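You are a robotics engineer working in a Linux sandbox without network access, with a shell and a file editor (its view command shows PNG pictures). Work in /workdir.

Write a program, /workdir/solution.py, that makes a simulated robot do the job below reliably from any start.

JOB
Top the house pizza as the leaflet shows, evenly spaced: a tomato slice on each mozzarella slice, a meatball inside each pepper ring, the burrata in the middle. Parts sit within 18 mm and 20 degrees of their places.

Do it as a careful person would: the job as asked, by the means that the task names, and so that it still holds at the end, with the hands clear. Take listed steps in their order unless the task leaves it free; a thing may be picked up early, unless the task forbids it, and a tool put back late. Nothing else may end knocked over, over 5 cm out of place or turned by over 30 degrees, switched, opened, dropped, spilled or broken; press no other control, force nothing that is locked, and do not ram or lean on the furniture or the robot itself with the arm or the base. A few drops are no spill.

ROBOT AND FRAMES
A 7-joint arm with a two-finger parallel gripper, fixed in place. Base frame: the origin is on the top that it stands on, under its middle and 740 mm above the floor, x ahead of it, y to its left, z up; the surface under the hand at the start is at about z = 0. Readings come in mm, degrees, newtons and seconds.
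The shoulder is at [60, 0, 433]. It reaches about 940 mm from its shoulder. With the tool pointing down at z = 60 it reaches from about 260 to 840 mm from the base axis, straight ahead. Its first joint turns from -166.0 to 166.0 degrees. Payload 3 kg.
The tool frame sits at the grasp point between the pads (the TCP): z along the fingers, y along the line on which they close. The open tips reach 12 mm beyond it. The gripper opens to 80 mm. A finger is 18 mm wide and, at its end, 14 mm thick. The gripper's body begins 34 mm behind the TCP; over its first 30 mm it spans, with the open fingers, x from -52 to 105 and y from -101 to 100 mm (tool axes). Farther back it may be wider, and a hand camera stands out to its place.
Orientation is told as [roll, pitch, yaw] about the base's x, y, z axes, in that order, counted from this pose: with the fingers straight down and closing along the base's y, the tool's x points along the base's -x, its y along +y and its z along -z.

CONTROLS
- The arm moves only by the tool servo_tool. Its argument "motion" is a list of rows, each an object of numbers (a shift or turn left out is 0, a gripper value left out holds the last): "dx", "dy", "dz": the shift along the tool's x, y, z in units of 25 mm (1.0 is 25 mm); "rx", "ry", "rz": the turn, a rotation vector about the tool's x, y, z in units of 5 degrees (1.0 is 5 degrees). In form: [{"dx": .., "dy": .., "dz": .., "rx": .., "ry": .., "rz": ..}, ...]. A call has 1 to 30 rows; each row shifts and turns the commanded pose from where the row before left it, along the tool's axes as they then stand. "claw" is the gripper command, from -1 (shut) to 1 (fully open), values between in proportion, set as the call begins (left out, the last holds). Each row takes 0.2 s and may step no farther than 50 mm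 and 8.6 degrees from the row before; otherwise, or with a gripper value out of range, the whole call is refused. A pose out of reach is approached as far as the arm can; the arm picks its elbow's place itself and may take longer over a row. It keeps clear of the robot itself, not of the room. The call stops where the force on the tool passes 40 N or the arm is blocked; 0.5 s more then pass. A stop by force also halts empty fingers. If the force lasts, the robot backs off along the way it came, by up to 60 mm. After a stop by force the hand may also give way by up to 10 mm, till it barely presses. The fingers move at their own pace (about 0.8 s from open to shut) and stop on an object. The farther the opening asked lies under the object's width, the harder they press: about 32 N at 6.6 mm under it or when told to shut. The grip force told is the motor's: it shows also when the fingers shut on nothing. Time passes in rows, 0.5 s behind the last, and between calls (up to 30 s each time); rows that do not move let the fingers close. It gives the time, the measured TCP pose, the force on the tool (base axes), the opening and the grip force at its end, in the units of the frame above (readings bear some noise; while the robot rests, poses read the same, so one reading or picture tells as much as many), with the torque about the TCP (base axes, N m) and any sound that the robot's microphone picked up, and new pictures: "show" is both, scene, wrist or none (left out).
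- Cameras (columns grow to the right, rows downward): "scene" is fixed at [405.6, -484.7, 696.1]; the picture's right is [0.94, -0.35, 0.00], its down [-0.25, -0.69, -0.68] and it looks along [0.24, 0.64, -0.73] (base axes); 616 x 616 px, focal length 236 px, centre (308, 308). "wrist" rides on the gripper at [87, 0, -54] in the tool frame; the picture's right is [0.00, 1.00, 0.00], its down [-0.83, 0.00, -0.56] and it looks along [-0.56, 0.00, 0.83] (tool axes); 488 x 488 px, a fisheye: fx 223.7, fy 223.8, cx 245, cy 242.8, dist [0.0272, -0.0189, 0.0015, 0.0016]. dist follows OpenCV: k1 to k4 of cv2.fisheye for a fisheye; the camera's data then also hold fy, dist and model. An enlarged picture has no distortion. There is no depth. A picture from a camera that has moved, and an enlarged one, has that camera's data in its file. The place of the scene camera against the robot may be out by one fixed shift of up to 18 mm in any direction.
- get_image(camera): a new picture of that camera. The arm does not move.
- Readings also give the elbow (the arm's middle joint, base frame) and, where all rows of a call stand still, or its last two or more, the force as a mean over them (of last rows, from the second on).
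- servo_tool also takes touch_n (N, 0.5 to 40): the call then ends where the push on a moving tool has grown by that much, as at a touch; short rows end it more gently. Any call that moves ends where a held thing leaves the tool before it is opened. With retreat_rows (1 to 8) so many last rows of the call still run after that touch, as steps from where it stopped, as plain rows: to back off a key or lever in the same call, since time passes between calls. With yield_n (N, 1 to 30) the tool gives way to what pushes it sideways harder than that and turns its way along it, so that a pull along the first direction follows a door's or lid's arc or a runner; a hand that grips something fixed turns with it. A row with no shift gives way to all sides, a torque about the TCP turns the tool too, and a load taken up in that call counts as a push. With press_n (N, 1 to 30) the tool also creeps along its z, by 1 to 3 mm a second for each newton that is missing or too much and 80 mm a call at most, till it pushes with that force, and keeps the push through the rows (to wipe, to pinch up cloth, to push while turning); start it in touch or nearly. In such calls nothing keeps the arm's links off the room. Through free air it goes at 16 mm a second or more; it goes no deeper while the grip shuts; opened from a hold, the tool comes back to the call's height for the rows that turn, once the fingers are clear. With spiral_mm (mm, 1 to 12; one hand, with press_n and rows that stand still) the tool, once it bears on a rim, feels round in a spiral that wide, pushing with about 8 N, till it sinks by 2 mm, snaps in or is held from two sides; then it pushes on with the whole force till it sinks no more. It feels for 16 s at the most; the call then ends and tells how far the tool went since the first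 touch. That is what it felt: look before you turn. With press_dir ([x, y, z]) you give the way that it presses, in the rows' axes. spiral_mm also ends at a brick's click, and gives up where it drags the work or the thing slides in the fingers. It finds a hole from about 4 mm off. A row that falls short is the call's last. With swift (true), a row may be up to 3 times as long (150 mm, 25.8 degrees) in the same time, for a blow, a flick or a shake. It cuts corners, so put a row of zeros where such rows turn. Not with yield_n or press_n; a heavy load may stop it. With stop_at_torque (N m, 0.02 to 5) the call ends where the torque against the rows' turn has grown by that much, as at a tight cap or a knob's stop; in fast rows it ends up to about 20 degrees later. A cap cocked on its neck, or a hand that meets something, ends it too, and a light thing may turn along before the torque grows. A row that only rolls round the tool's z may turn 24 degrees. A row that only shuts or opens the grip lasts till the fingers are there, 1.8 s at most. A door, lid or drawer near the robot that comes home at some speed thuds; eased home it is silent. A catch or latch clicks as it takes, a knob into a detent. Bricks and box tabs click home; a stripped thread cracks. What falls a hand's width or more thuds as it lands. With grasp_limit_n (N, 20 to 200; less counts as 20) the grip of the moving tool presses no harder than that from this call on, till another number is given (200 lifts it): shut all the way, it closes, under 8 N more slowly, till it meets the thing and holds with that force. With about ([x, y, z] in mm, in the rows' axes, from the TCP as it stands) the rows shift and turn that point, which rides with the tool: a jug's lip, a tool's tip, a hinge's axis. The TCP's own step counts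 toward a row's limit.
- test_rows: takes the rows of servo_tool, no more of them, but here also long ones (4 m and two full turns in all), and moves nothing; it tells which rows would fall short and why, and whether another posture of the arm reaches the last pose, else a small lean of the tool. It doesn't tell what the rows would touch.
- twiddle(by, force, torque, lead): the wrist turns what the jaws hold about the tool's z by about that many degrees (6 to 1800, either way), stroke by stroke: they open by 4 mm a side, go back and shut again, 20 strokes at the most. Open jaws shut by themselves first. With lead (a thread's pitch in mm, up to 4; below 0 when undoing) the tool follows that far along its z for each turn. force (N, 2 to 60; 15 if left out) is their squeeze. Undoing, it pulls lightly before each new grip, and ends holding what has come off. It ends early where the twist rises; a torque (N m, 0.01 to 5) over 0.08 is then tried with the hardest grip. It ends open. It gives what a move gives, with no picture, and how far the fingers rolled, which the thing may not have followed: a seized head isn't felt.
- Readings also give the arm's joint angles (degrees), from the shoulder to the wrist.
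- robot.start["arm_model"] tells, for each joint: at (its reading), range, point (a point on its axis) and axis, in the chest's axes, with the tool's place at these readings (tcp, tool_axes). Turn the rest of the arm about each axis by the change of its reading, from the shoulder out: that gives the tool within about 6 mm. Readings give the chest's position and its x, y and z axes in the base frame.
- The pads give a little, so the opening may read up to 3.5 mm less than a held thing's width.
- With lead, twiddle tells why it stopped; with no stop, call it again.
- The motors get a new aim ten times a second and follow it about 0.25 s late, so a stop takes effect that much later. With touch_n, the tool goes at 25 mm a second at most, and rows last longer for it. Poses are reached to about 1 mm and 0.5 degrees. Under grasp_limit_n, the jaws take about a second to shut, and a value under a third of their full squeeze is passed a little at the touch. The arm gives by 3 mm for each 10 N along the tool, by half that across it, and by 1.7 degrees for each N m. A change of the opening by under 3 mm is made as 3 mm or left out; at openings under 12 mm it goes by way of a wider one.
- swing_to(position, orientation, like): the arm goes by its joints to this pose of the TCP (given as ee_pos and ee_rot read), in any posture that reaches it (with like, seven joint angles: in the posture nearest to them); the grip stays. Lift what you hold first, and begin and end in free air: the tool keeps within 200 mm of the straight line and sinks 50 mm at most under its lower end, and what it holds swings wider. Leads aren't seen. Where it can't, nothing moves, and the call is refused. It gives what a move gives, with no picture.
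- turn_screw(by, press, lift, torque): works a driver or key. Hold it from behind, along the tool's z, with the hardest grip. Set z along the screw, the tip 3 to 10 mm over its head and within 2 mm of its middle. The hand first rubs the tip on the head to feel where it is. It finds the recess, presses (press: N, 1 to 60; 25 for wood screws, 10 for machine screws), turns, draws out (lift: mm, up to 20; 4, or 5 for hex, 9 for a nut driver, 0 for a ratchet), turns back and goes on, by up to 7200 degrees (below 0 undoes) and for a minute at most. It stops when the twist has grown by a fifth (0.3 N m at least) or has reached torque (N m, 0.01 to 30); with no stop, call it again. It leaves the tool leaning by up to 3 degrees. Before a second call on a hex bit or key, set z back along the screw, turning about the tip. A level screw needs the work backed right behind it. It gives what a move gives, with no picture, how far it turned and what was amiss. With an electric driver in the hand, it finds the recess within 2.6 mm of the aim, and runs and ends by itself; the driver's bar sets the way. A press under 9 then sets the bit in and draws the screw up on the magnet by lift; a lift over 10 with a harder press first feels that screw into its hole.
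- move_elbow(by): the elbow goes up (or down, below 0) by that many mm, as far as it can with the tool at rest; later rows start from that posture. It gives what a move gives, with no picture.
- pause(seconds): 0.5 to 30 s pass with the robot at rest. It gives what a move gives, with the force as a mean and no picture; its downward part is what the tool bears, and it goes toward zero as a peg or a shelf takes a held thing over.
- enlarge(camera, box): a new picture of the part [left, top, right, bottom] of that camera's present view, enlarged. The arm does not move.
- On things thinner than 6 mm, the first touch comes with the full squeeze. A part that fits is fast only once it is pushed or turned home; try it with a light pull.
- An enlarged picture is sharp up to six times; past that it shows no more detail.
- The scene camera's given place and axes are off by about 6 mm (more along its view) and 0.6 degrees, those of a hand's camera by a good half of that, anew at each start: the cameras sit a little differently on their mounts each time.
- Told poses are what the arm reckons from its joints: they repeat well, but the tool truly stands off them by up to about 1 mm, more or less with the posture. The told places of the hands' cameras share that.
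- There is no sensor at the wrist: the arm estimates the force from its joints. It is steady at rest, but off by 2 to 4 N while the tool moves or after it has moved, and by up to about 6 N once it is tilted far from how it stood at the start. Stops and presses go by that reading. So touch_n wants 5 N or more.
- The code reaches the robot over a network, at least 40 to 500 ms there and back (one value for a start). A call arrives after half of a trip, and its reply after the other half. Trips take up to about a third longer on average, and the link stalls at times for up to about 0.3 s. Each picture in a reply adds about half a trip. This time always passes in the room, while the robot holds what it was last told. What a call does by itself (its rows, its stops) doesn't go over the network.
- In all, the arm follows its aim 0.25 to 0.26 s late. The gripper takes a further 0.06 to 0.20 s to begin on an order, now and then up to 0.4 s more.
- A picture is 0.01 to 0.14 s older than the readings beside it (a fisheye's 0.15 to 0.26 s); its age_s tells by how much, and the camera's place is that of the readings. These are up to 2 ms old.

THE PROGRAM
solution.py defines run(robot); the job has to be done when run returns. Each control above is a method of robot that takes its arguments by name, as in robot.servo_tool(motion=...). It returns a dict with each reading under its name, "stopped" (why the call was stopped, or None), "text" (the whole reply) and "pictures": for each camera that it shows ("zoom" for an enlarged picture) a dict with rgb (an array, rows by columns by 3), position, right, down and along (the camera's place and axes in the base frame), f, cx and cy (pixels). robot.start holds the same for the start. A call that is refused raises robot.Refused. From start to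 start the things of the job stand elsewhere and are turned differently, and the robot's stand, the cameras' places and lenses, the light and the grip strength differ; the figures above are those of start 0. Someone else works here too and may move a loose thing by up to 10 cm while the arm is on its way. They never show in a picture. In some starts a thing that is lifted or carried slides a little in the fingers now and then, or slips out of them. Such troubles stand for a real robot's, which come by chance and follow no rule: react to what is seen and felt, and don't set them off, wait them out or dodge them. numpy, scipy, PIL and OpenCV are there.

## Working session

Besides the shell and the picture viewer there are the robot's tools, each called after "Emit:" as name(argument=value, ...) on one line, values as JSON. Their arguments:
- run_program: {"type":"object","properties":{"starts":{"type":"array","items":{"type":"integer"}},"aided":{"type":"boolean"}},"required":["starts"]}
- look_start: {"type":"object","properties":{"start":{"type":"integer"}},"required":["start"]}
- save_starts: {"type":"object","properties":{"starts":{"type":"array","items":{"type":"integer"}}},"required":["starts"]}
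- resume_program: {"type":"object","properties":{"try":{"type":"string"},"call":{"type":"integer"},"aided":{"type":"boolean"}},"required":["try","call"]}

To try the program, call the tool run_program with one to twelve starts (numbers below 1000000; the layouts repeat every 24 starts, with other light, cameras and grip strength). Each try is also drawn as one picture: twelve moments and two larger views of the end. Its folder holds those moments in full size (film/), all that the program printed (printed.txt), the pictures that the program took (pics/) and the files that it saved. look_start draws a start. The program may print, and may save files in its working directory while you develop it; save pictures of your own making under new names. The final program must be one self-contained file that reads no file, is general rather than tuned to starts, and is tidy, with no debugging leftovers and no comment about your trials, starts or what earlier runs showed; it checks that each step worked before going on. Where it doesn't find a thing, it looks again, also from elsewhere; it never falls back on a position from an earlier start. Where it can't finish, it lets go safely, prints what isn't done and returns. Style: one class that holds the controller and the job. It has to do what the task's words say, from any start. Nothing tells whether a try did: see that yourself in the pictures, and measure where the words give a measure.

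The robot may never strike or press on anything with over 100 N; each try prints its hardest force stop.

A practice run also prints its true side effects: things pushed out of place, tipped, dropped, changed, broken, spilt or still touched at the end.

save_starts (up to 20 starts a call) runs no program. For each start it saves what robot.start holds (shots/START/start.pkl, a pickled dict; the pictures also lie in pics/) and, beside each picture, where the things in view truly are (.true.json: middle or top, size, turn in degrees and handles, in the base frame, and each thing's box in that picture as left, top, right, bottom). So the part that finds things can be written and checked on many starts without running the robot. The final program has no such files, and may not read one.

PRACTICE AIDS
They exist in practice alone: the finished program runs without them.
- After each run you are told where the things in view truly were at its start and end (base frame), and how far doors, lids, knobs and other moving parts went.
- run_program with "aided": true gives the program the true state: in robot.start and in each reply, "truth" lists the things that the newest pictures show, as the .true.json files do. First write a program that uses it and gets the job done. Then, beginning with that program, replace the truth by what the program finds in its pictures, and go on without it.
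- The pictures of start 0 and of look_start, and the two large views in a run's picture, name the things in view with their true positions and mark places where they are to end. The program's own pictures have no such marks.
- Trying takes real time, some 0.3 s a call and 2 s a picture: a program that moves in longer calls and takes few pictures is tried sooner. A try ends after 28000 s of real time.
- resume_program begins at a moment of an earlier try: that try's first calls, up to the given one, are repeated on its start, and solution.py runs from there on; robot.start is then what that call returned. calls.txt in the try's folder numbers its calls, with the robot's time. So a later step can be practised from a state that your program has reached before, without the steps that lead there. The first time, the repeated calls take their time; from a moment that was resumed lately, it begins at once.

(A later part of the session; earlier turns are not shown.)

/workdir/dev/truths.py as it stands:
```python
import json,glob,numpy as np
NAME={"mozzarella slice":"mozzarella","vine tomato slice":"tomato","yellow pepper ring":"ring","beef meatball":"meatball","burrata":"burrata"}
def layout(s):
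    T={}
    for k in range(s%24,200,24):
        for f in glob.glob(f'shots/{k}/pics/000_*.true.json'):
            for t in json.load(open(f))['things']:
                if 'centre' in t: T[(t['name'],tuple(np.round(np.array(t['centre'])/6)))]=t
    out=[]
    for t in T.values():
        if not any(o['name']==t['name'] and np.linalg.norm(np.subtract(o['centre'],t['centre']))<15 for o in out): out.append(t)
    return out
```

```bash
cat > dev/p_log.py <<'E'


import json, time, sys, functools
_LOG = open("log.txt", "w")
_META = open("meta.jsonl", "w")
def _fmt(v):
    if isinstance(v, np.ndarray): return str(np.round(v, 1).tolist()) if v.size < 8 else "arr"
    if isinstance(v, SimpleNamespace): return f"<{getattr(v,'kind','')} {_fmt(getattr(v,'centre',getattr(v,'point',None)))}>"
    if isinstance(v, (list, tuple)): return "(" + ", ".join(_fmt(x) for x in v[:4]) + ")"
    if isinstance(v, float): return f"{v:.1f}"
    if isinstance(v, dict): return "{}"
    return str(v)[:60]
def L(*a):
    print(*a, file=_LOG, flush=True)
_STACK = []
def _trace(name):
    f = getattr(PizzaTopper, name)
    @functools.wraps(f)
    def g(self, *a, **k):
        t = time.process_time(); _STACK.append(name)
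        if name in ("pick", "put", "survey", "look_at", "recover"): L(" " * len(_STACK) + f"> {name} {_fmt(a)} t={self.reading['time_s']}")
        try:
            r = f(self, *a, **k)
        except Exception as e:
            L(" " * len(_STACK) + f"! {name} {type(e).__name__} {e}"); raise
        finally:
            _STACK.pop()
        if name in ("plan_grasp", "plan_release", "route", "lower", "check_hold", "set_opening", "wait"):
            R = self.reading
            L(" " * len(_STACK) + f"  {name} {_fmt(a)} -> {_fmt(r)} cpu={time.process_time()-t:.1f}" + (f" w={R['width']} g={R['grasp_force']} F={R['contact_force']}" if name in ("lower", "check_hold", "set_opening", "wait") else ""))
        return r
    setattr(PizzaTopper, name, g)
for _n in ("pick", "put", "survey", "look_at", "recover", "plan_grasp", "plan_release", "route", "lower", "check_hold", "set_opening", "wait", "find_board", "look"):
    _trace(_n)
_servo = PizzaTopper.servo
_COUNT = [0]
def _servo2(self, rows, **o):
    r = _servo(self, rows, **o); R = self.reading
    if r or abs(R["joint angles"][2]) > 20: L("      stop:", r[:90], _fmt(self.pose()), R["joint angles"], R["contact_force"])
    if "heard" in R["text"] or "sound" in R["text"]: L("      SOUND:", [l for l in R["text"].split("\n") if "heard" in l or "sound" in l])
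    if o.get("show"):
        h = self.held
        print(json.dumps(dict(n=_COUNT[0], tag="/".join(_STACK), t=R["time_s"], ee_pos=R["ee_pos"], ee_rot=R["ee_rot"], width=R["width"], force=R["grasp_force"], truth=R.get("truth"),
              held=None if h is None else dict(kind=h.kind, offset=h.offset.tolist(), up=h.up.tolist()))), file=_META, flush=True)
        L("      picture", _COUNT[0], "/".join(_STACK), _fmt(self.pose()))
        _COUNT[0] += 1
    return r
PizzaTopper.servo = _servo2
E
cat > dev/p_tail.py <<'E'


def run(robot):
    PizzaTopper(robot).run()
E
cat > dev/build.sh <<'E'
#!/bin/bash
cd /workdir
case $1 in
 stub) cat dev/p_head.py dev/p_motion.py dev/p_stub.py dev/p_job.py dev/p_log.py dev/p_tail.py > solution.py;;
 log) cat dev/p_head.py dev/p_motion.py dev/p_see.py dev/p_job.py dev/p_log.py dev/p_tail.py > solution.py;;
 final) cat dev/p_head.py dev/p_motion.py dev/p_see.py dev/p_job.py dev/p_tail.py > solution.py;;
esac
python3 -m py_compile solution.py && wc -l solution.py
E
chmod +x dev/build.sh; dev/build.sh stub
cat > dev/fake.py <<'E'
"""Kinematic fake robot giving truth only: for checking the planner offline."""
import sys,pickle,copy,time,numpy as np
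sys.path.insert(0,'/workdir'); sys.path.insert(0,'/workdir/dev')
from scipy.spatial.transform import Rotation as Rot
from truths import layout,NAME
TD=np.diag([-1.,1,-1])
class Fake:
    class Refused(Exception): pass
    def __init__(s,n):
        st=pickle.load(open(f'/workdir/shots/{n}/start.pkl','rb')); s.T=copy.deepcopy(layout(n))
        s.p=np.array(st['ee_pos'],float); s.R=TD.copy(); s.w=80.; s.held=None; s.start=s.read()
    def read(s):
        if s.held: s.held[0]['centre']=(s.p+s.R@s.held[1]).tolist()
        return dict(ee_pos=s.p.round(1).tolist(),ee_rot=Rot.from_matrix(s.R@TD).as_euler('xyz',degrees=True).tolist(),width=s.w,grasp_force=0,contact_force=[0,0,0],time_s=0,stopped=None,text='',truth=copy.deepcopy(s.T),**{'joint angles':[0]*7})
    def servo_tool(s,motion,claw=None,**k):
        assert len(motion)<=30
        if claw is not None:
            w=(claw+1)*40
            if w<s.w:
                for t in s.T:
                    if t['name'] in NAME and np.linalg.norm(t['centre']-s.p)<16 and w<t['size'][0]: s.held=(t,(t['centre']-s.p)@s.R)
            else: s.held=None
            s.w=w
        for r in motion:
            d=np.array([r.get(a,0) for a in('dx','dy','dz')])*25; v=np.array([r.get(a,0) for a in('rx','ry','rz')])*5
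            assert np.linalg.norm(d)<=50 and np.linalg.norm(v)<=8.6
            s.p=s.p+s.R@d; s.R=s.R@Rot.from_rotvec(v,degrees=True).as_matrix()
        return s.read()
    def pause(s,seconds): return s.read()
if __name__=='__main__':
    import os; os.makedirs('/tmp/fake',exist_ok=True)
    bots={n:Fake(n) for n in map(int,sys.argv[1:])}
    os.chdir('/tmp/fake'); import solution
    for n,b in bots.items():
        t=time.time(); solution.L('=====',n); print('==',n); solution.run(b); print('  time',round(time.time()-t))
E
python3 dev/fake.py 1; head -70 /tmp/fake/log.txt | cut -c1-200
```

```text
779 solution.py
== 1
The pizza is topped.
  time 9
===== 1
 > survey () t=0
      picture 0 survey/find_board [162.9, 490.4, 390.0, 0.0, 0.0]
   route ([162.9, 490.4, 390.0, 0.0, 0.0], [297.0, 450.0, 390.0, 0.0, 0.0]) -> ([297.0, 450.0, 390.0, 0.0, 0.0]) cpu=0.0
      picture 1 survey [297.0, 450.0, 390.0, 0.0, 0.0]
   route ([297.0, 450.0, 390.0, 0.0, 0.0], [248.9, 653.2, 390.0, 90.0, 0.0]) -> ([248.9, 653.2, 390.0, 90.0, 0.0]) cpu=0.0
      picture 2 survey [248.9, 653.2, 390.0, 90.0, 0.0]
   route ([248.9, 653.2, 390.0, 90.0, 0.0], [203.0, 450.0, 390.0, 180.0, 0.0]) -> ([203.0, 450.0, 390.0, 180.0, 0.0]) cpu=0.0
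      picture 3 survey [203.0, 450.0, 390.0, 180.0, 0.0]
   route ([203.0, 450.0, 390.0, 180.0, 0.0], [294.1, 299.4, 390.0, 234.0, 0.0]) -> ([294.1, 299.4, 390.0, 234.0, 0.0]) cpu=0.0
      picture 4 survey [294.1, 299.4, 390.0, 234.0, 0.0]
  plan_grasp (<burrata [145.0, 730.0, 33.5]>) -> (0.0, [145.0, 730.0, 35.0, 112.5, 0.0], 64.0) cpu=0.1
 > pick (<burrata [145.0, 730.0, 33.5]>) t=0
   plan_grasp (<burrata [145.0, 730.0, 33.5]>) -> (0.0, [145.0, 730.0, 35.0, 112.5, 0.0], 64.0) cpu=0.0
  > look_at ([145.0, 730.0, 33.5], 31.0) t=0
    route ([294.1, 299.4, 390.0, 234.0, 0.0], [78.4, 785.9, 149.5, 140.0, 0.0]) -> ([78.4, 785.9, 149.5, 140.0, 0.0]) cpu=0.0
      picture 5 pick/look_at/look [78.3, 785.9, 149.5, 140.0, 0.0]
   plan_grasp (<burrata [145.0, 730.0, 33.5]>) -> (0.0, [145.0, 730.0, 35.0, 112.5, 0.0], 64.0) cpu=0.0
   set_opening (64.0) -> None cpu=0.0 w=64.0 g=0 F=[0, 0, 0]
   route ([78.3, 785.9, 149.5, 140.0, 0.0], [145.0, 730.0, 120.0, 112.5, 0.0]) -> ([145.0, 730.0, 120.0, 112.5, 0.0]) cpu=0.0
      picture 6 pick/look [145.0, 730.0, 120.0, 112.5, 0.0]
   plan_grasp (<burrata [145.0, 730.0, 33.5]>) -> (0.0, [145.0, 730.0, 35.0, 112.5, 0.0], 64.0) cpu=0.0
   route ([145.0, 730.0, 120.0, 112.5, 0.0], [145.0, 730.0, 120.0, 112.5, 0.0]) -> ([145.0, 730.0, 120.0, 112.5, 0.0]) cpu=0.0
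   lower ([145.0, 730.0, 35.0, 112.5, 0.0]) -> 0.0 cpu=0.0 w=64.0 g=0 F=[0, 0, 0]
   set_opening (44.0) -> None cpu=0.0 w=44.0 g=0 F=[0, 0, 0]
   wait (2.0) -> None cpu=0.0 w=44.0 g=0 F=[0, 0, 0]
      picture 7 pick/check_hold [145.0, 730.0, 120.0, 112.5, 0.0]
   check_hold () -> None cpu=0.0 w=44.0 g=0 F=[0, 0, 0]
 > put () t=0
   plan_release ((< [255.0, 450.0, 0.0]>)) -> [255.0, 450.0, 46.5, 114.0, 0.0] cpu=0.1
   route ([145.0, 730.0, 120.0, 112.5, 0.0], [255.0, 450.0, 131.5, 114.0, 0.0]) -> ([255.0, 450.0, 131.5, 114.0, 0.0]) cpu=0.0
      picture 8 put/check_hold [255.0, 450.0, 131.5, 114.0, 0.0]
   check_hold () -> None cpu=0.0 w=44.0 g=0 F=[0, 0, 0]
   plan_release ((< [255.0, 450.0, 0.0]>)) -> [255.0, 450.0, 46.5, 114.0, 0.0] cpu=0.1
   route ([255.0, 450.0, 131.5, 114.0, 0.0], [255.0, 450.0, 131.5, 114.0, 0.0]) -> ([255.0, 450.0, 131.5, 114.0, 0.0]) cpu=0.0
   lower ([255.0, 450.0, 46.5, 114.0, 0.0]) -> 0.0 cpu=0.0 w=44.0 g=0 F=[0, 0, 0]
   set_opening (57.0) -> None cpu=0.0 w=57.0 g=0 F=[0, 0, 0]
  > look_at ([255.0, 450.0, 45.0]) t=0
    route ([255.0, 450.0, 110.0, 114.0, 0.0], [211.5, 525.3, 181.0, 120.0, 0.0]) -> ([211.5, 525.3, 181.0, 120.0, 0.0]) cpu=0.0
      picture 9 put/look_at/look [211.5, 525.4, 181.0, 120.0, 0.0]
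  plan_grasp (<mozzarella [468.0, 425.0, 6.0]>) -> (0.0, [468.0, 425.0, 14.0, 75.0, 0.0], 68.0) cpu=0.0
  plan_grasp (<mozzarella [267.0, 255.0, 18.0]>) -> (0.0, [267.0, 255.0, 26.0, 82.5, 0.0], 68.0) cpu=0.0
  plan_grasp (<mozzarella [179.0, 256.0, 18.0]>) -> (8.1, [179.0, 256.0, 27.1, 90.0, 8.0], 68.0) cpu=0.0
 > pick (<mozzarella [179.0, 256.0, 18.0]>) t=0
   plan_grasp (<mozzarella [179.0, 256.0, 18.0]>) -> (8.1, [179.0, 256.0, 27.1, 90.0, 8.0], 68.0) cpu=0.0
  > look_at ([179.0, 256.0, 18.0], 33.0) t=0
    route ([211.5, 525.4, 181.0, 120.0, 0.0], [163.9, 341.7, 134.0, 100.0, 0.0]) -> ([163.9, 341.7, 134.0, 100.0, 0.0]) cpu=0.0
      picture 10 pick/look_at/look [163.9, 341.6, 134.0, 100.0, 0.0]
   plan_grasp (<mozzarella [179.0, 256.0, 18.0]>) -> (8.1, [179.0, 256.0, 27.1, 90.0, 8.0], 68.0) cpu=0.0
   set_opening (68.0) -> None cpu=0.0 w=68.0 g=0 F=[0, 0, 0]
   route ([163.9, 341.6, 134.0, 100.0, 0.0], [179.0, 267.8, 111.3, 90.0, 8.0]) -> ([179.0, 267.8, 111.3, 90.0, 8.0]) cpu=0.0
      picture 11 pick/look [179.0, 267.9, 111.3, 90.0, 8.0]
   plan_grasp (<mozzarella [179.0, 256.0, 18.0]>) -> (8.1, [179.0, 256.0, 27.1, 90.0, 8.0], 68.0) cpu=0.0
   route ([179.0, 267.9, 111.3, 90.0, 8.0], [179.0, 267.8, 111.3, 90.0, 8.0]) -> ([179.0, 267.8, 111.3, 90.0, 8.0]) cpu=0.0
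   lower ([179.0, 256.0, 27.1, 90.0, 8.0]) -> 0.0 cpu=0.0 w=68.0 g=0 F=[0, 0, 0]
   set_opening (49.5) -> None cpu=0.0 w=49.5 g=0 F=[0, 0, 0]
   wait (2.0) -> None cpu=0.0 w=49.5 g=0 F=[0, 0, 0]
      picture 12 pick/check_hold [179.0, 267.8, 111.3, 90.0, 8.0]
   check_hold () -> None cpu=0.0 w=49.5 g=0 F=[0, 0, 0]
 > put () t=0
   plan_release ((< [183.0, 452.4, 0.0]>, < [288.9, 386.5, 0.0]>, < [293.1, 511.1, 0.0]>)) -> [288.9, 386.5, 38.6, 96.0, 8.0] cpu=0.0
   route ([179.0, 267.8, 111.3, 90.0, 8.0], [287.6, 398.2, 122.8, 96.0, 8.0]) -> ([287.6, 398.2, 122.8, 96.0, 8.0]) cpu=0.0
      picture 13 put/check_hold [287.7, 398.3, 122.8, 96.0, 8.0]
   check_hold () -> None cpu=0.0 w=49.5 g=0 F=[0, 0, 0]
   plan_release ((< [183.0, 452.4, 0.0]>, < [288.9, 386.5, 0.0]>, < [293.1, 511.1, 0.0]>)) -> [288.9, 386.5, 38.6, 96.0, 8.0] cpu=0.0
   route ([287.7, 398.3, 122.8, 96.0, 8.0], [287.6, 398.2, 122.8, 96.0, 8.0]) -> ([287.6, 398.2, 122.8, 96.0, 8.0]) cpu=0.0
   lower ([288.9, 386.5, 38.6, 96.0, 8.0]) -> 0.0 cpu=0.0 w=49.5 g=0 F=[0, 0, 0]
   set_opening (61.0) -> None cpu=0.0 w=61.0 g=0 F=[0, 0, 0]
  > look_at ([288.9, 386.5, 29.5]) t=0
    route ([287.8, 396.4, 109.5, 96.0, 8.0], [273.8, 472.2, 165.5, 100.0, 0.0]) -> ([273.8, 472.2, 165.5, 100.0, 0.0]) cpu=0.0
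```

```bash
cd /workdir; python3 dev/fake.py 0 1 2 3 4 6 7 10 11 12 13 14 15 16 17 18 19 20 23 2>&1 | uniq -c | paste -sd' ' | cut -c1-2500; grep -E "=====|lower" /tmp/fake/log.txt | awk '/=====/{printf "\n%s: ",$2} /lower/{n++; l=$6; gsub(/[\]\)]/,"",l); if (l+0>0.5||l+0<-0.5) printf "%s%s%s%s%s  ",$2,$3,$4,$5,$6}' | cut -c1-420
```

```text
      1 == 0      31 Setback: there is no room to take the mozzarella.       1 Not done: mozzarella, ring, tomato, meatball       1   time 48       1 == 1       1 The pizza is topped.       1   time 11       1 == 2       1 The pizza is topped.       1   time 12       1 == 3       1 The pizza is topped.       1   time 10       1 == 4       1 The pizza is topped.       1   time 8       1 == 6       1 The pizza is topped.       1   time 8       1 == 7       1 The pizza is topped.       1   time 9       1 == 10       1 The pizza is topped.       1   time 8       1 == 11       1 The pizza is topped.       1   time 8       1 == 12       1 The pizza is topped.       1   time 11       1 == 13       1 The pizza is topped.       1   time 10       1 == 14       1 The pizza is topped.       1   time 9       1 == 15       1 The pizza is topped.       1   time 10       1 == 16       1 The pizza is topped.       1   time 8       1 == 17       1 The pizza is topped.       1   time 8       1 == 18       1 The pizza is topped.       1   time 6       1 == 19       1 The pizza is topped.       1   time 6       1 == 20       1 The pizza is topped.       1   time 6       1 == 23       1 The pizza is topped.       1   time 7

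0: 
1: ([179.0,256.0,27.1,90.0,8.0])  ([288.9,386.5,38.6,96.0,8.0])  ([176.0,134.0,28.6,0.0,28.0])  ([291.9,386.5,52.1,0.0,28.0])  ([267.0,169.0,26.9,67.5,8.0])  ([293.1,511.1,50.4,60.0,8.0])  ([400.5,728.8,32.7,217.5,15.0])  ([325.3,446.5,51.4,216.0,15.0])  ([218.0,758.9,32.9,187.5,8.0])  ([220.2,513.4,50.6,186.0,8.0])  
2: ([548.8,608.1,35.0,165.0,8.0])  ([427.8,279.1,46.5,162.0,8.0])  ([237.0,196.0,27.1,52.5,8.0])  ([423.8,207.1,38.6,66.0,8.0])  ([298.0,133.0,27.1,60.0,8.0])  ([492.3,311.3,38.6,54.0,8.0])  ([178.0,134.4,28.6,7.5,28.0])  ([495.3,311.6,52.2,6.0,28.0])  ([286.0,37.0,27.7,22.5,15.0])  ([423.9,207.1,51.2,42.0,15.0])  
3: ([307.0,125.0,27.1,60.0,8.0])  ([478.9,139.6,38.6,60.0,8.0])  ([247.6,64.5,28.2,30.0,21.0])  ([481.3,141.3,51.7,36.0,21.0])  ([346.0,-47.0,26.9,22.5,8.0])  ([567.6,227.1,50.4,12.0,8.0])  ([810.2,261.7,20.7,157.5,15.0])  ([546.9,158.5,51.4,156.0,15.0])  
4: ([120.8,768.0,23.0,187.5,8.0])  ([304.8,500.0,46.5,186.0,8.0])  ([405.0,697.0,27.6,180.0,8.0])  ([377.0,500.2,39.1,180.0,8.0])  ([242.0,203.0,26.9,60.0,8.0])  ([340.9,562.5,50.4,60.0,8.0])  ([341.1,787.6,32.1,255.0,28.0])  ([268.1,434.1,52.3,252.0,28.0])  ([282.8,799.1,32.3,247.5,25.0])  ([266.0,560.7,52.2,210.0,25.0])  ([484.3,679.0,20.7,210.0,15.0])  ([375.4,499.4,51.4,210.0,15.0])  
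6: ([229.0,206.0,27.1,52.5,8.0])  ([324.9,330.8,38.6,84.0,8.0])  ([477.2,186.0,20.3,0.0,15.0])  ([235.2,417.4,37.7,0.0,-0.6])  ([229.0,118.0,28.2,30.0,21.0])  ([235.0,417.4,51.7,30.0,21.0])  
7: ([179.0,256.0,27.1,90.0,8.0])  ([294.6,389.9,38.6,102.0,8.0])  ([179.0,168.0,28.5,7.5,25.0])  ([294.6,389.9,52.0,0.0,25.0])  ([249.0,156.0,27.7,45.0,15.0])  ([183.1,445.7,51.2,12.0,15.0])  
10: ([229.0,156.0,28.4,37.5,21.0])  ([377.0,350.0,39.9,30.0,21.0])  ([229.0,68.0,28.5,30.0,25.0])  ([377.0,350.0,52.0,18.0,25.0])  
11: ([179.0,256.0,27.1,90.0,8.0])  ([219.0,387.6,38.6,78.0,8.0])  ([179.0,168.0,28.5,7.5,25.0])  ([327.0,450.0,52.0,6.0,25.0])  ([267.0,169.0,26.9,67.5,8.0])  ([219.0,387.6,50.4,66.0,8.0])  ([424.1,733.6,24.9,202.5,32.0])  ([182.0,449.6,52.4,204.0,32.0])  
12: ([179.0,206.0,28.7,30.0,25.0])  ([303.7,453.0,40.2,30.0,25.0])  ([267.0,205.0,27.1,67.5,8.0])  ([276.6,331.3,38.6,90.0,8.0])  ([213.0,82.0,28.5,22.5,25.0])  ([276.5,331.3,52.0,-18.0,25.0])  ([279.0,106.0,27.7,52.5,15.0])  ([303.6,453.1,51.2,54.0,15.0])  
13: ([147.2,789.9,35.0,255.0,8.0])  ([254.0,497.0,46.5,252.0,8.0])  ([169.0,209.0,28.5,7.5,25.0])  ([309.8,453.3,52.0,6.0,25.0])  ([285.8,776.5,32.7,232.5,15.0])  ([198.9,545.3,51.4,228.0,15.0])  ([217.5,778.3,32.9,247.5,8.0])  ([321.3,520.5,50.6,246.0,8.0])  
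14: ([473.3,-127.3,28.7,-45.0,15.0])  ([562.0,216.0,46.5,-48.0,-1.7])  ([670.0,492.0,27.1,172.5,8.0])  ([619.9,173.1,38.6,162.0,8.0])  ([812.2,359.9,28.6,202.5,28.0])  ([493.2,186.2,52.1,204.0,28.0])  ([719.0,439.0,26.9,202.5,8.0])  ([570.3,287.6,50.4,144.0,8.0])  ([343.8,42.6,32.9,37.5,8.0])  ([554.6,145.1,50.6,36.0,8.0])  
15: ([126.8,779.9,35.0,210.0,8.0])  ([254.8,499.9,46.5,210.0,8.0])  ([179.0,218.0,28.5,45.0,25.0])  ([280.0,432.6,52.0,66.0,25.0])  ([283.4,804.2,31.9,232.5,32.0])  ([229.0,567.2,52.4,198.0,32.0])  ([224.1,794.4,32.7,247.5,15.0])  ([207.1,440.1,51.4,246.0,15.0])  ([431.3,708.0,20.7,210.0,15.0])  ([324.3,486.9,51.4,210.0,15.0])  
16: ([307.0,125.0,27.1,60.0,8.0])  ([462.0,146.6,38.6,60.0,8.0])  ([220.0,36.0,28.6,30.0,28.0])  ([570.0,209.0,52.1,18.0,28.0])  ([308.0,2.0,27.7,30.0,15.0])  ([462.0,146.7,51.2,54.0,15.0])  ([813.1,268.5,20.7,165.0,15.0])  ([532.3,147.2,51.4,162.0,15.0])  
17: ([463.3,247.0,23.3,0.0,25.0])  ([341.6,388.1,38.1,-36.0,1.8])  ([229.0,168.0,28.2,37.5,21.0])  ([233.0,449.2,51.8,42.0,21.0])  ([332.5,756.8,32.7,217.5,15.0])  ([266.7,510.9,51.4,210.0,15.0])  
18: ([229.0,206.0,27.1,52.5,8.0])  ([269.0,337.6,38.6,54.0,8.0])  ([229.0,118.0,28.2,30.0,21.0])  ([269.0,337.7,51.7,18.0,21.0])  ([476.9,126.0,19.8,-0.0,15.0])  ([377.1,400.0,49.8,0.0,-3.0])  ([317.0,119.0,26.9,52.5,8.0])  ([269.0,462.4,50.4,60.0,8.0])  ([492.0,651.9,20.9,187.5,8.0])  ([340.0,462.1,50.6,192.0,8.0])  
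19: ([123.9,790.8,35.0,247.5,8.0])  ([254.9,499.8,46.5,246.0,8.0])  ([179.0,180.0,28.5,15.0,25.0])  ([327.0,500.0,52.0,18.0,25.0])  ([285.8,776.5,32.7,232.5,15.0])  ([289.8,560.8,51.4,234.0,15.0])  ([446.3,699.0,20.7,210.0,15.0])  ([289.4,436.5,51.4,216.0,15.0])  ([206.0,762.9,32.9,187.5,8.0])  ([182.0,500.0,50.6,186.0,8.0])  
20: ([127.6,734.0,29.0,180.0,15.0])  ([305.2,450.0,46.6,180.0,-2.5])  ([479.1,258.0,20.0,0.0,15.0])  ([253.0,151.0,27.7,52.5,15.0])  ([269.0,387.7,51.3,54.0,15.0])  ([336.0,728.0,32.9,180.0,8.0])  ([340.0,512.1,50.6,192.0,8.0])  
23: ([407.3,35.7,23.3,-45.0,25.0])  ([370.8,322.6,38.1,-48.0,1.7])  ([237.0,196.0,27.1,52.5,8.0])  ([418.8,207.6,38.6,60.0,8.0])  ([298.0,133.0,27.1,60.0,8.0])  ([494.4,306.8,38.6,48.0,8.0])  ([178.0,134.4,28.6,7.5,28.0])  ([497.3,307.1,52.2,6.0,28.0])  ([222.0,72.0,28.5,30.0,25.0])  ([418.8,207.6,52.0,-42.0,25.0])  ([741.4,357.8,20.9,127.5,8.0])  ([484.7,236.2,50.6,126.0,8.0])  
```

Emit:
run_program(starts=[1,4], aided=true)

```text
start 1: the program ran to its end; ended at 552 s after 341 calls; force stops 0; side effects: none; picture: runs/015_start1/film.png
truly, at the start (base frame, mm): mozzarella slice middle [468.0, 425.0, 6.0], turned 170.0 degrees; mozzarella slice middle [267.0, 255.0, 18.0], turned 170.0 degrees; mozzarella slice middle [179.0, 256.0, 18.0], turned 129.0 degrees; vine tomato slice middle [355.0, 171.0, 17.0], turned -41.0 degrees; vine tomato slice middle [267.0, 169.0, 17.0], turned 17.0 degrees; vine tomato slice middle [173.0, 134.0, 17.0], turned 98.0 degrees; yellow pepper ring middle [355.0, 647.0, 19.0], turned -133.0 degrees; yellow pepper ring middle [267.0, 646.0, 19.0], turned -50.0 degrees; yellow pepper ring middle [179.0, 648.0, 19.0], turned 87.0 degrees; beef meatball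 middle [402.0, 730.0, 26.0], turned 168.0 degrees; beef meatball middle [287.0, 728.0, 26.0], turned -13.0 degrees; beef meatball middle [219.0, 759.0, 26.0], turned -72.0 degrees; burrata middle [145.0, 730.0, 34.0], turned 90.0 degrees; house pizza leaflet middle [-20.0, 456.0, 133.0], turned 90.0 degrees; sauced pizza middle [255.0, 450.0, 21.0], turned 90.0 degrees; topping board middle [250.0, 450.0, 6.0], turned 90.0 degrees
truly, at the end (base frame, mm): mozzarella slice middle [184.0, 452.0, 29.0], turned 113.0 degrees; mozzarella slice middle [293.0, 511.0, 29.0], turned 165.0 degrees; mozzarella slice middle [289.0, 387.0, 29.0], turned 140.0 degrees; vine tomato slice middle [184.0, 452.0, 40.0], turned -47.0 degrees; vine tomato slice middle [293.0, 511.0, 40.0], turned 9.0 degrees; vine tomato slice middle [289.0, 387.0, 40.0], turned 99.0 degrees; yellow pepper ring middle [327.0, 448.0, 30.0], turned -51.0 degrees; yellow pepper ring middle [217.0, 388.0, 30.0], turned -94.0 degrees; yellow pepper ring middle [221.0, 513.0, 30.0], turned 94.0 degrees; beef meatball middle [327.0, 448.0, 37.0], turned 167.0 degrees; beef meatball middle [217.0, 389.0, 37.0], turned -10.0 degrees; beef meatball middle [221.0, 513.0, 37.0], turned -72.0 degrees; burrata middle [255.0, 450.0, 45.0], turned 92.0 degrees; sauced pizza middle [255.0, 450.0, 21.0], turned 90.0 degrees; topping board middle [250.0, 450.0, 6.0], turned 90.0 degrees; house pizza leaflet middle [-20.0, 456.0, 133.0], turned 90.0 degrees
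The pizza is topped.

start 4: the program ran to its end; ended at 600 s after 365 calls; force stops 0; side effects: none; picture: runs/015_start4/film.png
truly, at the start (base frame, mm): mozzarella slice middle [515.0, 546.0, 6.0], turned 51.0 degrees; mozzarella slice middle [317.0, 305.0, 18.0], turned 170.0 degrees; mozzarella slice middle [229.0, 306.0, 18.0], turned 129.0 degrees; vine tomato slice middle [397.0, 204.0, 17.0], turned 148.0 degrees; vine tomato slice middle [317.0, 219.0, 17.0], turned 17.0 degrees; vine tomato slice middle [242.0, 203.0, 17.0], turned -147.0 degrees; yellow pepper ring middle [405.0, 697.0, 19.0], turned -133.0 degrees; yellow pepper ring middle [317.0, 696.0, 19.0], turned -50.0 degrees; yellow pepper ring middle [229.0, 698.0, 19.0], turned 87.0 degrees; beef meatball middle [486.0, 680.0, 14.0], turned 120.0 degrees; beef meatball middle [342.0, 791.0, 26.0], turned 28.0 degrees; beef meatball middle [284.0, 802.0, 26.0], turned -144.0 degrees; burrata middle [121.0, 768.0, 25.0], turned 71.0 degrees
truly, at the end (base frame, mm): mozzarella slice middle [341.0, 562.0, 29.0], turned 52.0 degrees; mozzarella slice middle [341.0, 438.0, 29.0], turned -177.0 degrees; mozzarella slice middle [233.0, 500.0, 29.0], turned -166.0 degrees; vine tomato slice middle [341.0, 439.0, 40.0], turned 146.0 degrees; vine tomato slice middle [342.0, 562.0, 40.0], turned 9.0 degrees; vine tomato slice middle [233.0, 500.0, 40.0], turned -153.0 degrees; yellow pepper ring middle [378.0, 499.0, 30.0], turned -134.0 degrees; yellow pepper ring middle [269.0, 562.0, 30.0], turned -26.0 degrees; yellow pepper ring middle [270.0, 436.0, 30.0], turned 51.0 degrees; beef meatball middle [380.0, 499.0, 37.0], turned 120.0 degrees; beef meatball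 middle [270.0, 563.0, 37.0], turned -10.0 degrees; beef meatball middle [270.0, 437.0, 37.0], turned -150.0 degrees; burrata middle [312.0, 500.0, 45.0], turned 68.0 degrees; sauced pizza middle [305.0, 500.0, 21.0], turned 90.0 degrees; topping board middle [300.0, 500.0, 6.0], turned 90.0 degrees; house pizza leaflet middle [4.0, 498.0, 133.0], turned 95.0 degrees
Setback: the ring is not in the hand.
The pizza is topped.
```

View /workdir/runs/015_start4/film.png

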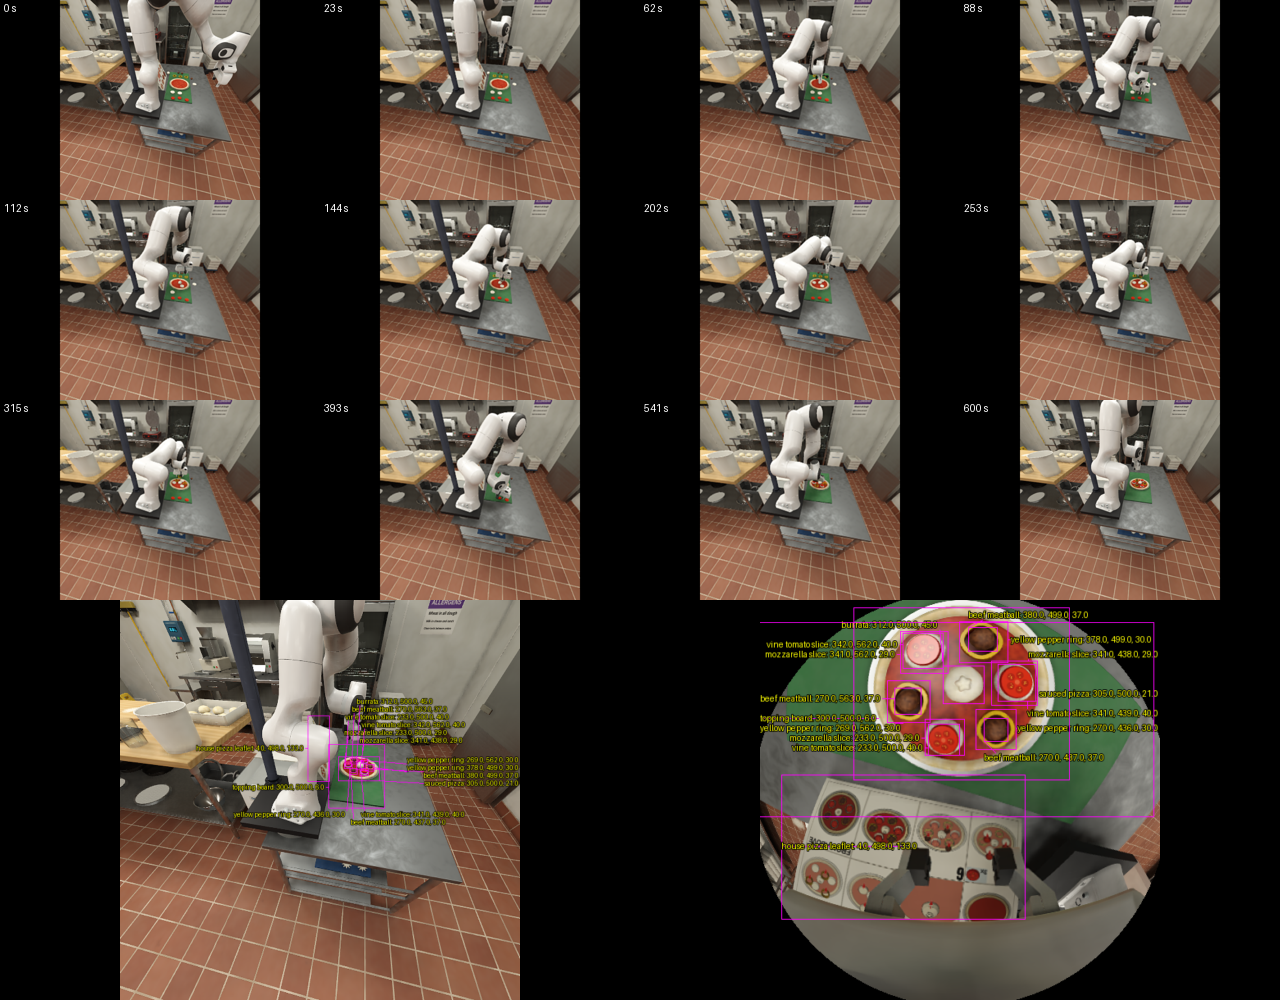

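```bash
cd /workdir; for s in 1 4; do echo == $s; grep -E "stop:|SOUND|!|lower|wait" runs/015_start$s/log.txt | cut -c1-190 | awk 'NR<=200' | grep -vE "lower.*-> [01]\.|wait" ; done; grep -E "lower|wait" runs/015_start4/log.txt | cut -c1-140 | head -30; ls runs/015_start4/pics | wc -l; wc -l runs/015_start4/meta.jsonl
```

```text
== 1
      stop: stopped in row 1: the held thing left the tool; the commanded pose is now the measured one [267.8, 255.4, 27.2, 82.7, -0.1] [43.3, 40.3, 13.3, 154.4, 32.0, -16.4, -60.1] [-0.1, -
      stop:  [182.7, 453.6, 122.8, 17.8, -0.2] [108.5, 29.8, -26.8, 138.1, 41.3, 19.5, 27.3] [1.6, -2.4, -0.4]
      stop:  [182.8, 454.0, 122.4, 18.1, 0.0] [102.1, 28.3, -21.4, 138.8, 34.4, 17.7, 31.8] [-0.7, -1.0, 1.4]
      stop:  [182.3, 452.8, 122.5, 17.6, -0.1] [102.1, 28.2, -21.4, 139.0, 34.6, 17.5, 32.2] [1.4, -0.9, 1.5]
      stop:  [266.1, 481.4, 166.1, 19.6, 0.0] [95.2, 26.7, -25.7, 131.1, 25.9, 26.7, 28.9] [1.1, -2.2, 1.4]
      stop: stopped in row 1: the held thing left the tool; the commanded pose is now the measured one [176.7, 133.6, 29.3, -0.0, 28.0] [27.3, 37.7, 17.3, 160.9, 64.8, 8.9, -22.9] [0.1, -2.9
      stop: stopped in row 1: the held thing left the tool; the commanded pose is now the measured one [355.1, 171.3, 25.7, 60.1, 0.1] [30.0, 39.2, 0.4, 154.4, 1.3, -13.5, -31.1] [-0.6, -1.2
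      stop:  [334.7, 675.0, 142.1, 220.4, -0.2] [50.7, 57.2, 22.8, 78.1, -25.0, 49.8, -140.0] [-0.9, 0.1, 0.1]
      stop:  [334.7, 674.8, 142.3, 220.1, -0.1] [50.7, 57.1, 22.8, 78.3, -25.0, 49.7, -139.8] [-0.9, -0.2, 0.7]
      stop:  [334.7, 674.8, 142.2, 220.1, -0.1] [50.7, 57.1, 22.8, 78.3, -25.0, 49.7, -139.8] [-0.9, -0.2, 0.6]
      stop:  [260.5, 392.0, 179.8, 220.0, 0.4] [27.4, 15.3, 31.3, 147.7, -23.9, 20.4, -139.7] [-1.2, -2.2, 0.4]
      stop:  [260.4, 392.4, 179.6, 219.9, 0.2] [27.5, 15.4, 31.3, 147.5, -23.8, 20.6, -139.7] [-0.9, -2.5, 0.3]
      stop: stopped in row 9: the force on the tool changed by as much as was asked; the commanded pos [218.6, 759.0, 33.7, 187.3, 7.9] [72.9, 80.9, 13.2, 47.2, -26.2, 51.9, -96.4] [-0.6, -0
      stop:  [133.5, 513.8, 179.7, 180.0, -0.1] [55.0, 23.6, 24.6, 132.6, -21.2, 27.2, -83.2] [0.4, -1.0, -0.6]
      stop:  [133.7, 514.1, 179.5, 180.1, -0.2] [54.9, 23.7, 24.7, 132.5, -21.1, 27.3, -83.5] [0.3, -1.2, -0.2]
== 4
      stop:  [346.1, 500.0, 390.7, 0.4, -0.2] [34.6, 7.7, 26.5, 115.9, -4.3, 57.0, 62.8] [1.0, -1.0, 0.5]
      stop:  [346.1, 500.1, 390.7, 0.4, -0.2] [34.6, 7.7, 26.5, 115.9, -4.3, 57.0, 62.8] [-0.2, -0.2, 2.0]
      stop:  [279.0, 644.9, 390.0, 89.7, 0.2] [41.4, 30.4, 37.3, 88.6, -19.4, 67.7, -7.3] [0.2, -0.8, 2.2]
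      stop:  [279.4, 644.3, 390.1, 89.5, 0.1] [49.6, 27.7, 26.6, 89.1, -13.2, 66.4, -10.7] [2.4, -0.5, 1.1]
      stop:  [254.1, 500.2, 390.0, 180.6, -0.2] [29.6, 0.6, 39.2, 124.4, -0.1, 54.8, -111.8] [1.0, 1.1, 2.2]
      stop:  [254.1, 500.3, 389.9, 180.4, -0.2] [29.6, 0.7, 39.1, 124.3, -0.1, 54.9, -111.5] [0.9, 1.1, 2.4]
      stop:  [243.9, 554.1, 263.2, 236.2, -0.4] [44.0, 21.8, 28.5, 119.1, -15.2, 43.1, -154.2] [3.3, -1.1, 1.8]
      stop:  [90.5, 713.9, 138.3, 239.9, 0.3] [68.9, 55.2, 23.6, 83.0, -27.1, 47.2, -137.9] [1.9, -0.1, 1.3]
      stop:  [90.5, 713.7, 138.4, 239.9, 0.4] [68.8, 55.1, 23.6, 83.3, -27.1, 46.9, -137.9] [2.0, -0.7, 1.1]
      stop:  [90.5, 713.6, 138.4, 239.9, 0.4] [68.8, 55.1, 23.6, 83.3, -27.1, 46.9, -137.9] [1.8, -0.7, 1.3]
      stop: stopped in row 1: the held thing left the tool; the commanded pose is now the measured one [316.9, 304.9, 25.4, 82.9, 0.0] [49.7, 39.9, 1.3, 145.6, 6.2, -5.4, -38.4] [1.2, -0.6, 
      stop: stopped in row 1: the held thing left the tool; the commanded pose is now the measured one [515.2, 546.1, 14.0, 82.5, 0.4] [52.8, 68.1, -3.2, 74.3, 4.4, 38.0, -34.4] [0.9, -0.5, 
      stop: stopped in row 1: the held thing left the tool; the commanded pose is now the measured one [228.9, 306.0, 28.9, 90.0, -0.1] [61.2, 38.6, -0.4, 153.6, -1.0, -12.3, -28.0] [0.2, -0
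      stop:  [289.5, 498.8, 165.4, 180.2, 0.2] [41.3, 29.0, 22.3, 125.9, -23.0, 28.9, -98.8] [1.2, -0.1, 1.1]
      stop:  [289.8, 499.0, 165.2, 180.3, 0.1] [41.2, 29.1, 22.4, 125.8, -22.9, 29.0, -99.0] [1.2, -0.2, 0.9]
  ! check_hold Setback the ring is not in the hand
 ! pick Setback the ring is not in the hand
      stop: stopped in row 1: the held thing left the tool; the commanded pose is now the measured one [242.3, 203.2, 26.4, 60.1, 8.0] [52.0, 37.4, -2.6, 161.0, -0.8, -10.5, -9.4] [1.8, -1.3
      stop: stopped in row 1: the held thing left the tool; the commanded pose is now the measured one [317.0, 219.6, 26.0, 67.7, -0.2] [40.3, 39.3, -0.6, 154.9, -2.8, -14.2, -25.2] [1.2, 0.
      stop: stopped in row 1: the held thing left the tool; the commanded pose is now the measured one [396.9, 204.2, 27.3, 60.0, 0.2] [31.7, 39.4, 0.0, 146.6, 1.8, -5.8, -30.1] [0.4, -0.1, 
      stop:  [298.5, 715.8, 141.3, 240.2, -0.1] [51.6, 64.8, 30.9, 67.3, -33.8, 56.5, -154.0] [0.8, 0.8, 1.0]
      stop:  [233.7, 536.3, 128.2, 216.1, 28.1] [111.4, 41.8, -34.3, 133.5, -1.4, -7.9, -126.8] [-0.5, -1.9, 1.0]
      stop:  [202.4, 506.1, 182.4, 219.7, -0.2] [40.7, 25.7, 31.1, 130.9, -26.4, 29.4, -127.1] [0.9, 0.1, 2.1]
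      stop:  [254.1, 400.9, 130.7, 246.2, 24.9] [90.6, 33.9, -32.6, 152.8, -33.2, -32.9, -146.8] [-1.0, 0.4, 0.8]
      stop:  [254.3, 401.8, 129.8, 246.2, 24.9] [84.3, 31.9, -25.2, 153.6, -26.3, -31.3, -154.9] [-0.6, 2.0, 1.5]
      stop:  [254.5, 400.0, 129.6, 245.8, 24.9] [84.6, 31.9, -25.4, 153.9, -25.8, -31.4, -154.8] [-2.0, -0.9, 1.1]
   lower ([120.8, 768.0, 23.0, 187.5, 8.0]) -> 0.9 cpu=0.0 w=63.9 g=0.1 F=[1.5, -1.2, 1.9]
   wait (2.0) -> None cpu=0.0 w=45.9 g=12.8 F=[1.1, -1.3, 2.0]
   lower ([304.3, 499.9, 45.9, 186.0, 8.0]) -> 0.6 cpu=0.0 w=45.9 g=12.8 F=[0.0, -0.8, 0.9]
   lower ([317.0, 305.0, 26.0, 82.5, 0.0]) -> 0.6 cpu=0.0 w=67.8 g=0.0 F=[1.2, -0.6, 1.0]
   wait (2.0) -> None cpu=0.0 w=48.9 g=1.2 F=[0.9, -0.5, 0.9]
   lower ([341.2, 437.7, 36.8, 96.0, -0.1]) -> 0.6 cpu=0.0 w=48.9 g=1.7 F=[0.9, 0.3, 1.3]
   lower ([515.0, 546.0, 14.0, 82.5, 0.0]) -> 0.5 cpu=0.0 w=68.1 g=0.1 F=[0.1, 0.5, 1.4]
   wait (2.0) -> None cpu=0.0 w=49.5 g=1.3 F=[0.6, -0.5, 0.8]
   lower ([340.8, 562.6, 37.5, 84.0, 0.4]) -> 0.9 cpu=0.0 w=49.2 g=1.2 F=[1.3, -0.9, 1.2]
   lower ([229.0, 306.0, 26.0, 90.0, 0.0]) -> 0.4 cpu=0.0 w=68.4 g=0.2 F=[0.5, -0.9, 1.8]
   wait (2.0) -> None cpu=0.0 w=49.8 g=1.7 F=[0.9, -0.7, 2.1]
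   lower ([233.0, 499.8, 38.1, 156.0, -0.1]) -> 0.6 cpu=0.0 w=49.8 g=0.9 F=[0.8, -0.5, 2.5]
   lower ([405.0, 697.0, 27.6, 180.0, 8.0]) -> 0.4 cpu=0.0 w=65.7 g=0.0 F=[0.3, 0.3, 1.8]
   wait (2.0) -> None cpu=0.0 w=48.9 g=21.3 F=[0.2, -1.5, 1.0]
   lower ([376.7, 500.2, 39.1, 180.0, 7.8]) -> 1.2 cpu=0.0 w=48.9 g=21.6 F=[0.9, 0.0, 2.5]
   lower ([317.0, 696.0, 26.5, 97.5, 0.0]) -> 0.8 cpu=0.0 w=66.0 g=0.0 F=[-0.4, -0.1, 2.0]
   wait (2.0) -> None cpu=0.0 w=47.7 g=15.1 F=[1.1, -0.2, 2.1]
   lower ([268.6, 562.5, 38.6, 120.0, 0.1]) -> 0.7 cpu=0.0 w=47.7 g=15.2 F=[0.6, -2.3, 1.6]
   lower ([229.0, 698.0, 26.5, 105.0, 0.0]) -> 0.4 cpu=0.0 w=65.7 g=0.0 F=[-0.8, -1.2, 2.9]
   wait (2.0) -> None cpu=0.0 w=45.9 g=0.0 F=[0.3, -2.3, 1.8]
   lower ([304.0, 689.0, 26.5, 97.5, 0.0]) -> 0.8 cpu=0.0 w=65.7 g=0.0 F=[2.0, -0.2, 2.4]
   wait (2.0) -> None cpu=0.0 w=48.6 g=19.9 F=[-0.1, 0.9, 2.5]
   lower ([269.5, 438.0, 37.8, 60.0, -0.1]) -> 1.2 cpu=0.0 w=48.6 g=20.5 F=[-0.1, -0.2, 1.0]
   lower ([242.0, 203.0, 26.9, 60.0, 8.0]) -> 0.8 cpu=0.0 w=58.5 g=0.1 F=[1.8, -1.0, 1.1]
   wait (2.0) -> None cpu=0.0 w=39.6 g=0.8 F=[1.8, -1.3, 1.2]
   lower ([233.2, 500.3, 50.0, 54.0, 8.0]) -> 0.2 cpu=0.0 w=39.6 g=0.2 F=[1.0, -0.8, 0.6]
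   lower ([317.0, 219.0, 25.8, 67.5, 0.0]) -> 0.3 cpu=0.0 w=57.6 g=0.0 F=[1.4, -0.3, 1.5]
   wait (2.0) -> None cpu=0.0 w=39.6 g=1.3 F=[0.9, 0.0, 1.1]
   lower ([341.2, 562.4, 49.5, 60.0, -0.2]) -> 0.6 cpu=0.0 w=39.6 g=1.4 F=[0.2, -1.1, 2.4]
   lower ([397.0, 204.0, 25.8, 60.0, 0.0]) -> 1.3 cpu=0.0 w=57.6 g=0.0 F=[0.3, -0.2, 1.5]
158
77 runs/015_start4/meta.jsonl
```

```bash
cd /workdir; python3 - <<'E'
import json
last=None
for l in open('runs/015_start4/meta.jsonl'):
    m=json.loads(l)
    lf=[(t['centre'],t['yaw']) for t in m['truth'] if 'leaflet' in t['name']]
    if lf and lf!=last: print(m['n'],m['tag'],m['t'],m['ee_pos'],lf); last=lf
    elif m['n']<12: print(m['n'],m['tag'],m['t'],m['ee_pos'],bool(lf))
E
grep -n -E "picture [0-9] |route" runs/015_start4/log.txt | head -24 | cut -c1-220; ls runs/015_start4/pics | head -8; ls runs/015_start4/film
```

```text
0 survey/find_board 2.0 [528.2, 104.6, 389.8] False
1 survey/find_board 6.5 [448.7, 325.0, 390.8] False
2 survey 12.0 [346.1, 500.1, 390.7] [([17.0, 496.0, 133.0], 92.0)]
3 survey 17.6 [279.4, 644.3, 390.1] True
4 survey 23.0 [254.1, 500.3, 389.9] True
5 survey 26.3 [300.2, 293.8, 390.8] False
6 pick/look_at/look 32.1 [90.5, 713.7, 138.4] True
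7 pick/look 36.9 [109.0, 766.5, 107.4] True
8 pick/check_hold 53.2 [108.2, 766.3, 107.4] [([4.0, 498.0, 133.0], 95.0)]
9 put/check_hold 57.5 [293.3, 499.1, 130.8] True
10 put/look_at/look 71.7 [218.4, 500.6, 180.8] True
11 pick/look_at/look 76.7 [332.5, 390.6, 134.5] True
2:      picture 0 survey/find_board [528.2, 104.6, 389.8, 0.4, -0.2]
3:    route ([528.2, 104.6, 389.8, 0.4, -0.2], [448.4, 325.9, 390.0, 40.0, 0.0]) -> ([448.4, 325.9, 390.0, 40.0, 0.0]) cpu=0.0
4:      picture 1 survey/find_board [448.7, 325.0, 390.8, 39.9, 0.0]
5:   route ([448.7, 325.0, 390.8, 39.9, 0.0], [347.0, 500.0, 390.0, -0.0, 0.0]) -> ([347.0, 500.0, 390.0, -0.0, 0.0]) cpu=0.0
8:      picture 2 survey [346.1, 500.1, 390.7, 0.4, -0.2]
9:   route ([346.1, 500.1, 390.7, 0.4, -0.2], [278.6, 643.9, 390.0, 90.0, 0.0]) -> ([278.6, 643.9, 390.0, 90.0, 0.0]) cpu=0.0
12:      picture 3 survey [279.4, 644.3, 390.1, 89.5, 0.1]
13:   route ([279.4, 644.3, 390.1, 89.5, 0.1], [253.0, 500.0, 390.0, 180.0, 0.0]) -> ([253.0, 500.0, 390.0, 180.0, 0.0]) cpu=0.0
16:      picture 4 survey [254.1, 500.3, 389.9, 180.4, -0.2]
17:   route ([254.1, 500.3, 389.9, 180.4, -0.2], [300.8, 294.0, 390.0, 232.7, 0.0]) -> ([300.8, 294.0, 390.0, 232.7, 0.0]) cpu=0.0
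18:      picture 5 survey [300.2, 293.8, 390.8, 232.4, -0.1]
23:    route ([300.2, 293.8, 390.8, 232.4, -0.1], [90.2, 714.7, 137.5, 240.0, 0.0]) -> ([244.7, 553.8, 264.2, 236.2, -0.0], [90.2, 714.7, 137.5, 240.0, 0.0]) cpu=0.0
27:      picture 6 pick/look_at/look [90.5, 713.7, 138.4, 239.9, 0.4]
31:   route ([90.5, 713.6, 138.4, 239.9, 0.4], [109.1, 766.4, 107.2, 187.5, 8.0]) -> ([109.1, 766.4, 107.2, 187.5, 8.0]) cpu=0.0
32:      picture 7 pick/look [109.0, 766.5, 107.4, 187.8, 8.1]
34:   route ([109.0, 766.5, 107.4, 187.8, 8.1], [109.1, 766.4, 107.2, 187.5, 8.0]) -> ([109.1, 766.4, 107.2, 187.5, 8.0]) cpu=0.0
38:      picture 8 pick/check_hold [108.2, 766.3, 107.4, 187.6, 8.0]
42:   route ([108.2, 766.3, 107.4, 187.6, 8.0], [292.6, 498.7, 130.1, 186.0, 8.0]) -> ([292.6, 498.7, 130.1, 186.0, 8.0]) cpu=0.0
43:      picture 9 put/check_hold [293.3, 499.1, 130.8, 186.1, 8.0]
46:   route ([293.3, 499.1, 130.8, 186.1, 8.0], [292.6, 498.7, 130.1, 186.0, 8.0]) -> ([292.6, 498.7, 130.1, 186.0, 8.0]) cpu=0.0
50:    route ([295.5, 498.5, 109.0, 185.6, 8.0], [218.5, 500.3, 181.0, 180.0, 0.0]) -> ([218.5, 500.3, 181.0, 180.0, 0.0]) cpu=0.0
58:    route ([218.4, 500.6, 180.8, 180.1, 0.0], [332.1, 390.7, 134.0, 80.0, 0.0]) -> ([332.1, 390.7, 134.0, 80.0, 0.0]) cpu=0.0
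62:   route ([332.5, 390.6, 134.5, 80.0, 0.0], [317.0, 305.0, 111.0, 82.5, 0.0]) -> ([317.0, 305.0, 111.0, 82.5, 0.0]) cpu=0.0
65:   route ([316.7, 305.0, 111.4, 82.4, -0.2], [317.0, 305.0, 111.0, 82.5, 0.0]) -> ([317.0, 305.0, 111.0, 82.5, 0.0]) cpu=0.0
000_scene.json
000_scene.png
000_wrist.json
000_wrist.png
002_wrist.json
002_wrist.png
004_wrist.json
004_wrist.png
00_0s.png
01_23s.png
02_62s.png
03_88s.png
04_112s.png
05_144s.png
06_202s.png
07_253s.png
08_315s.png
09_393s.png
10_541s.png
11_600s.png
```

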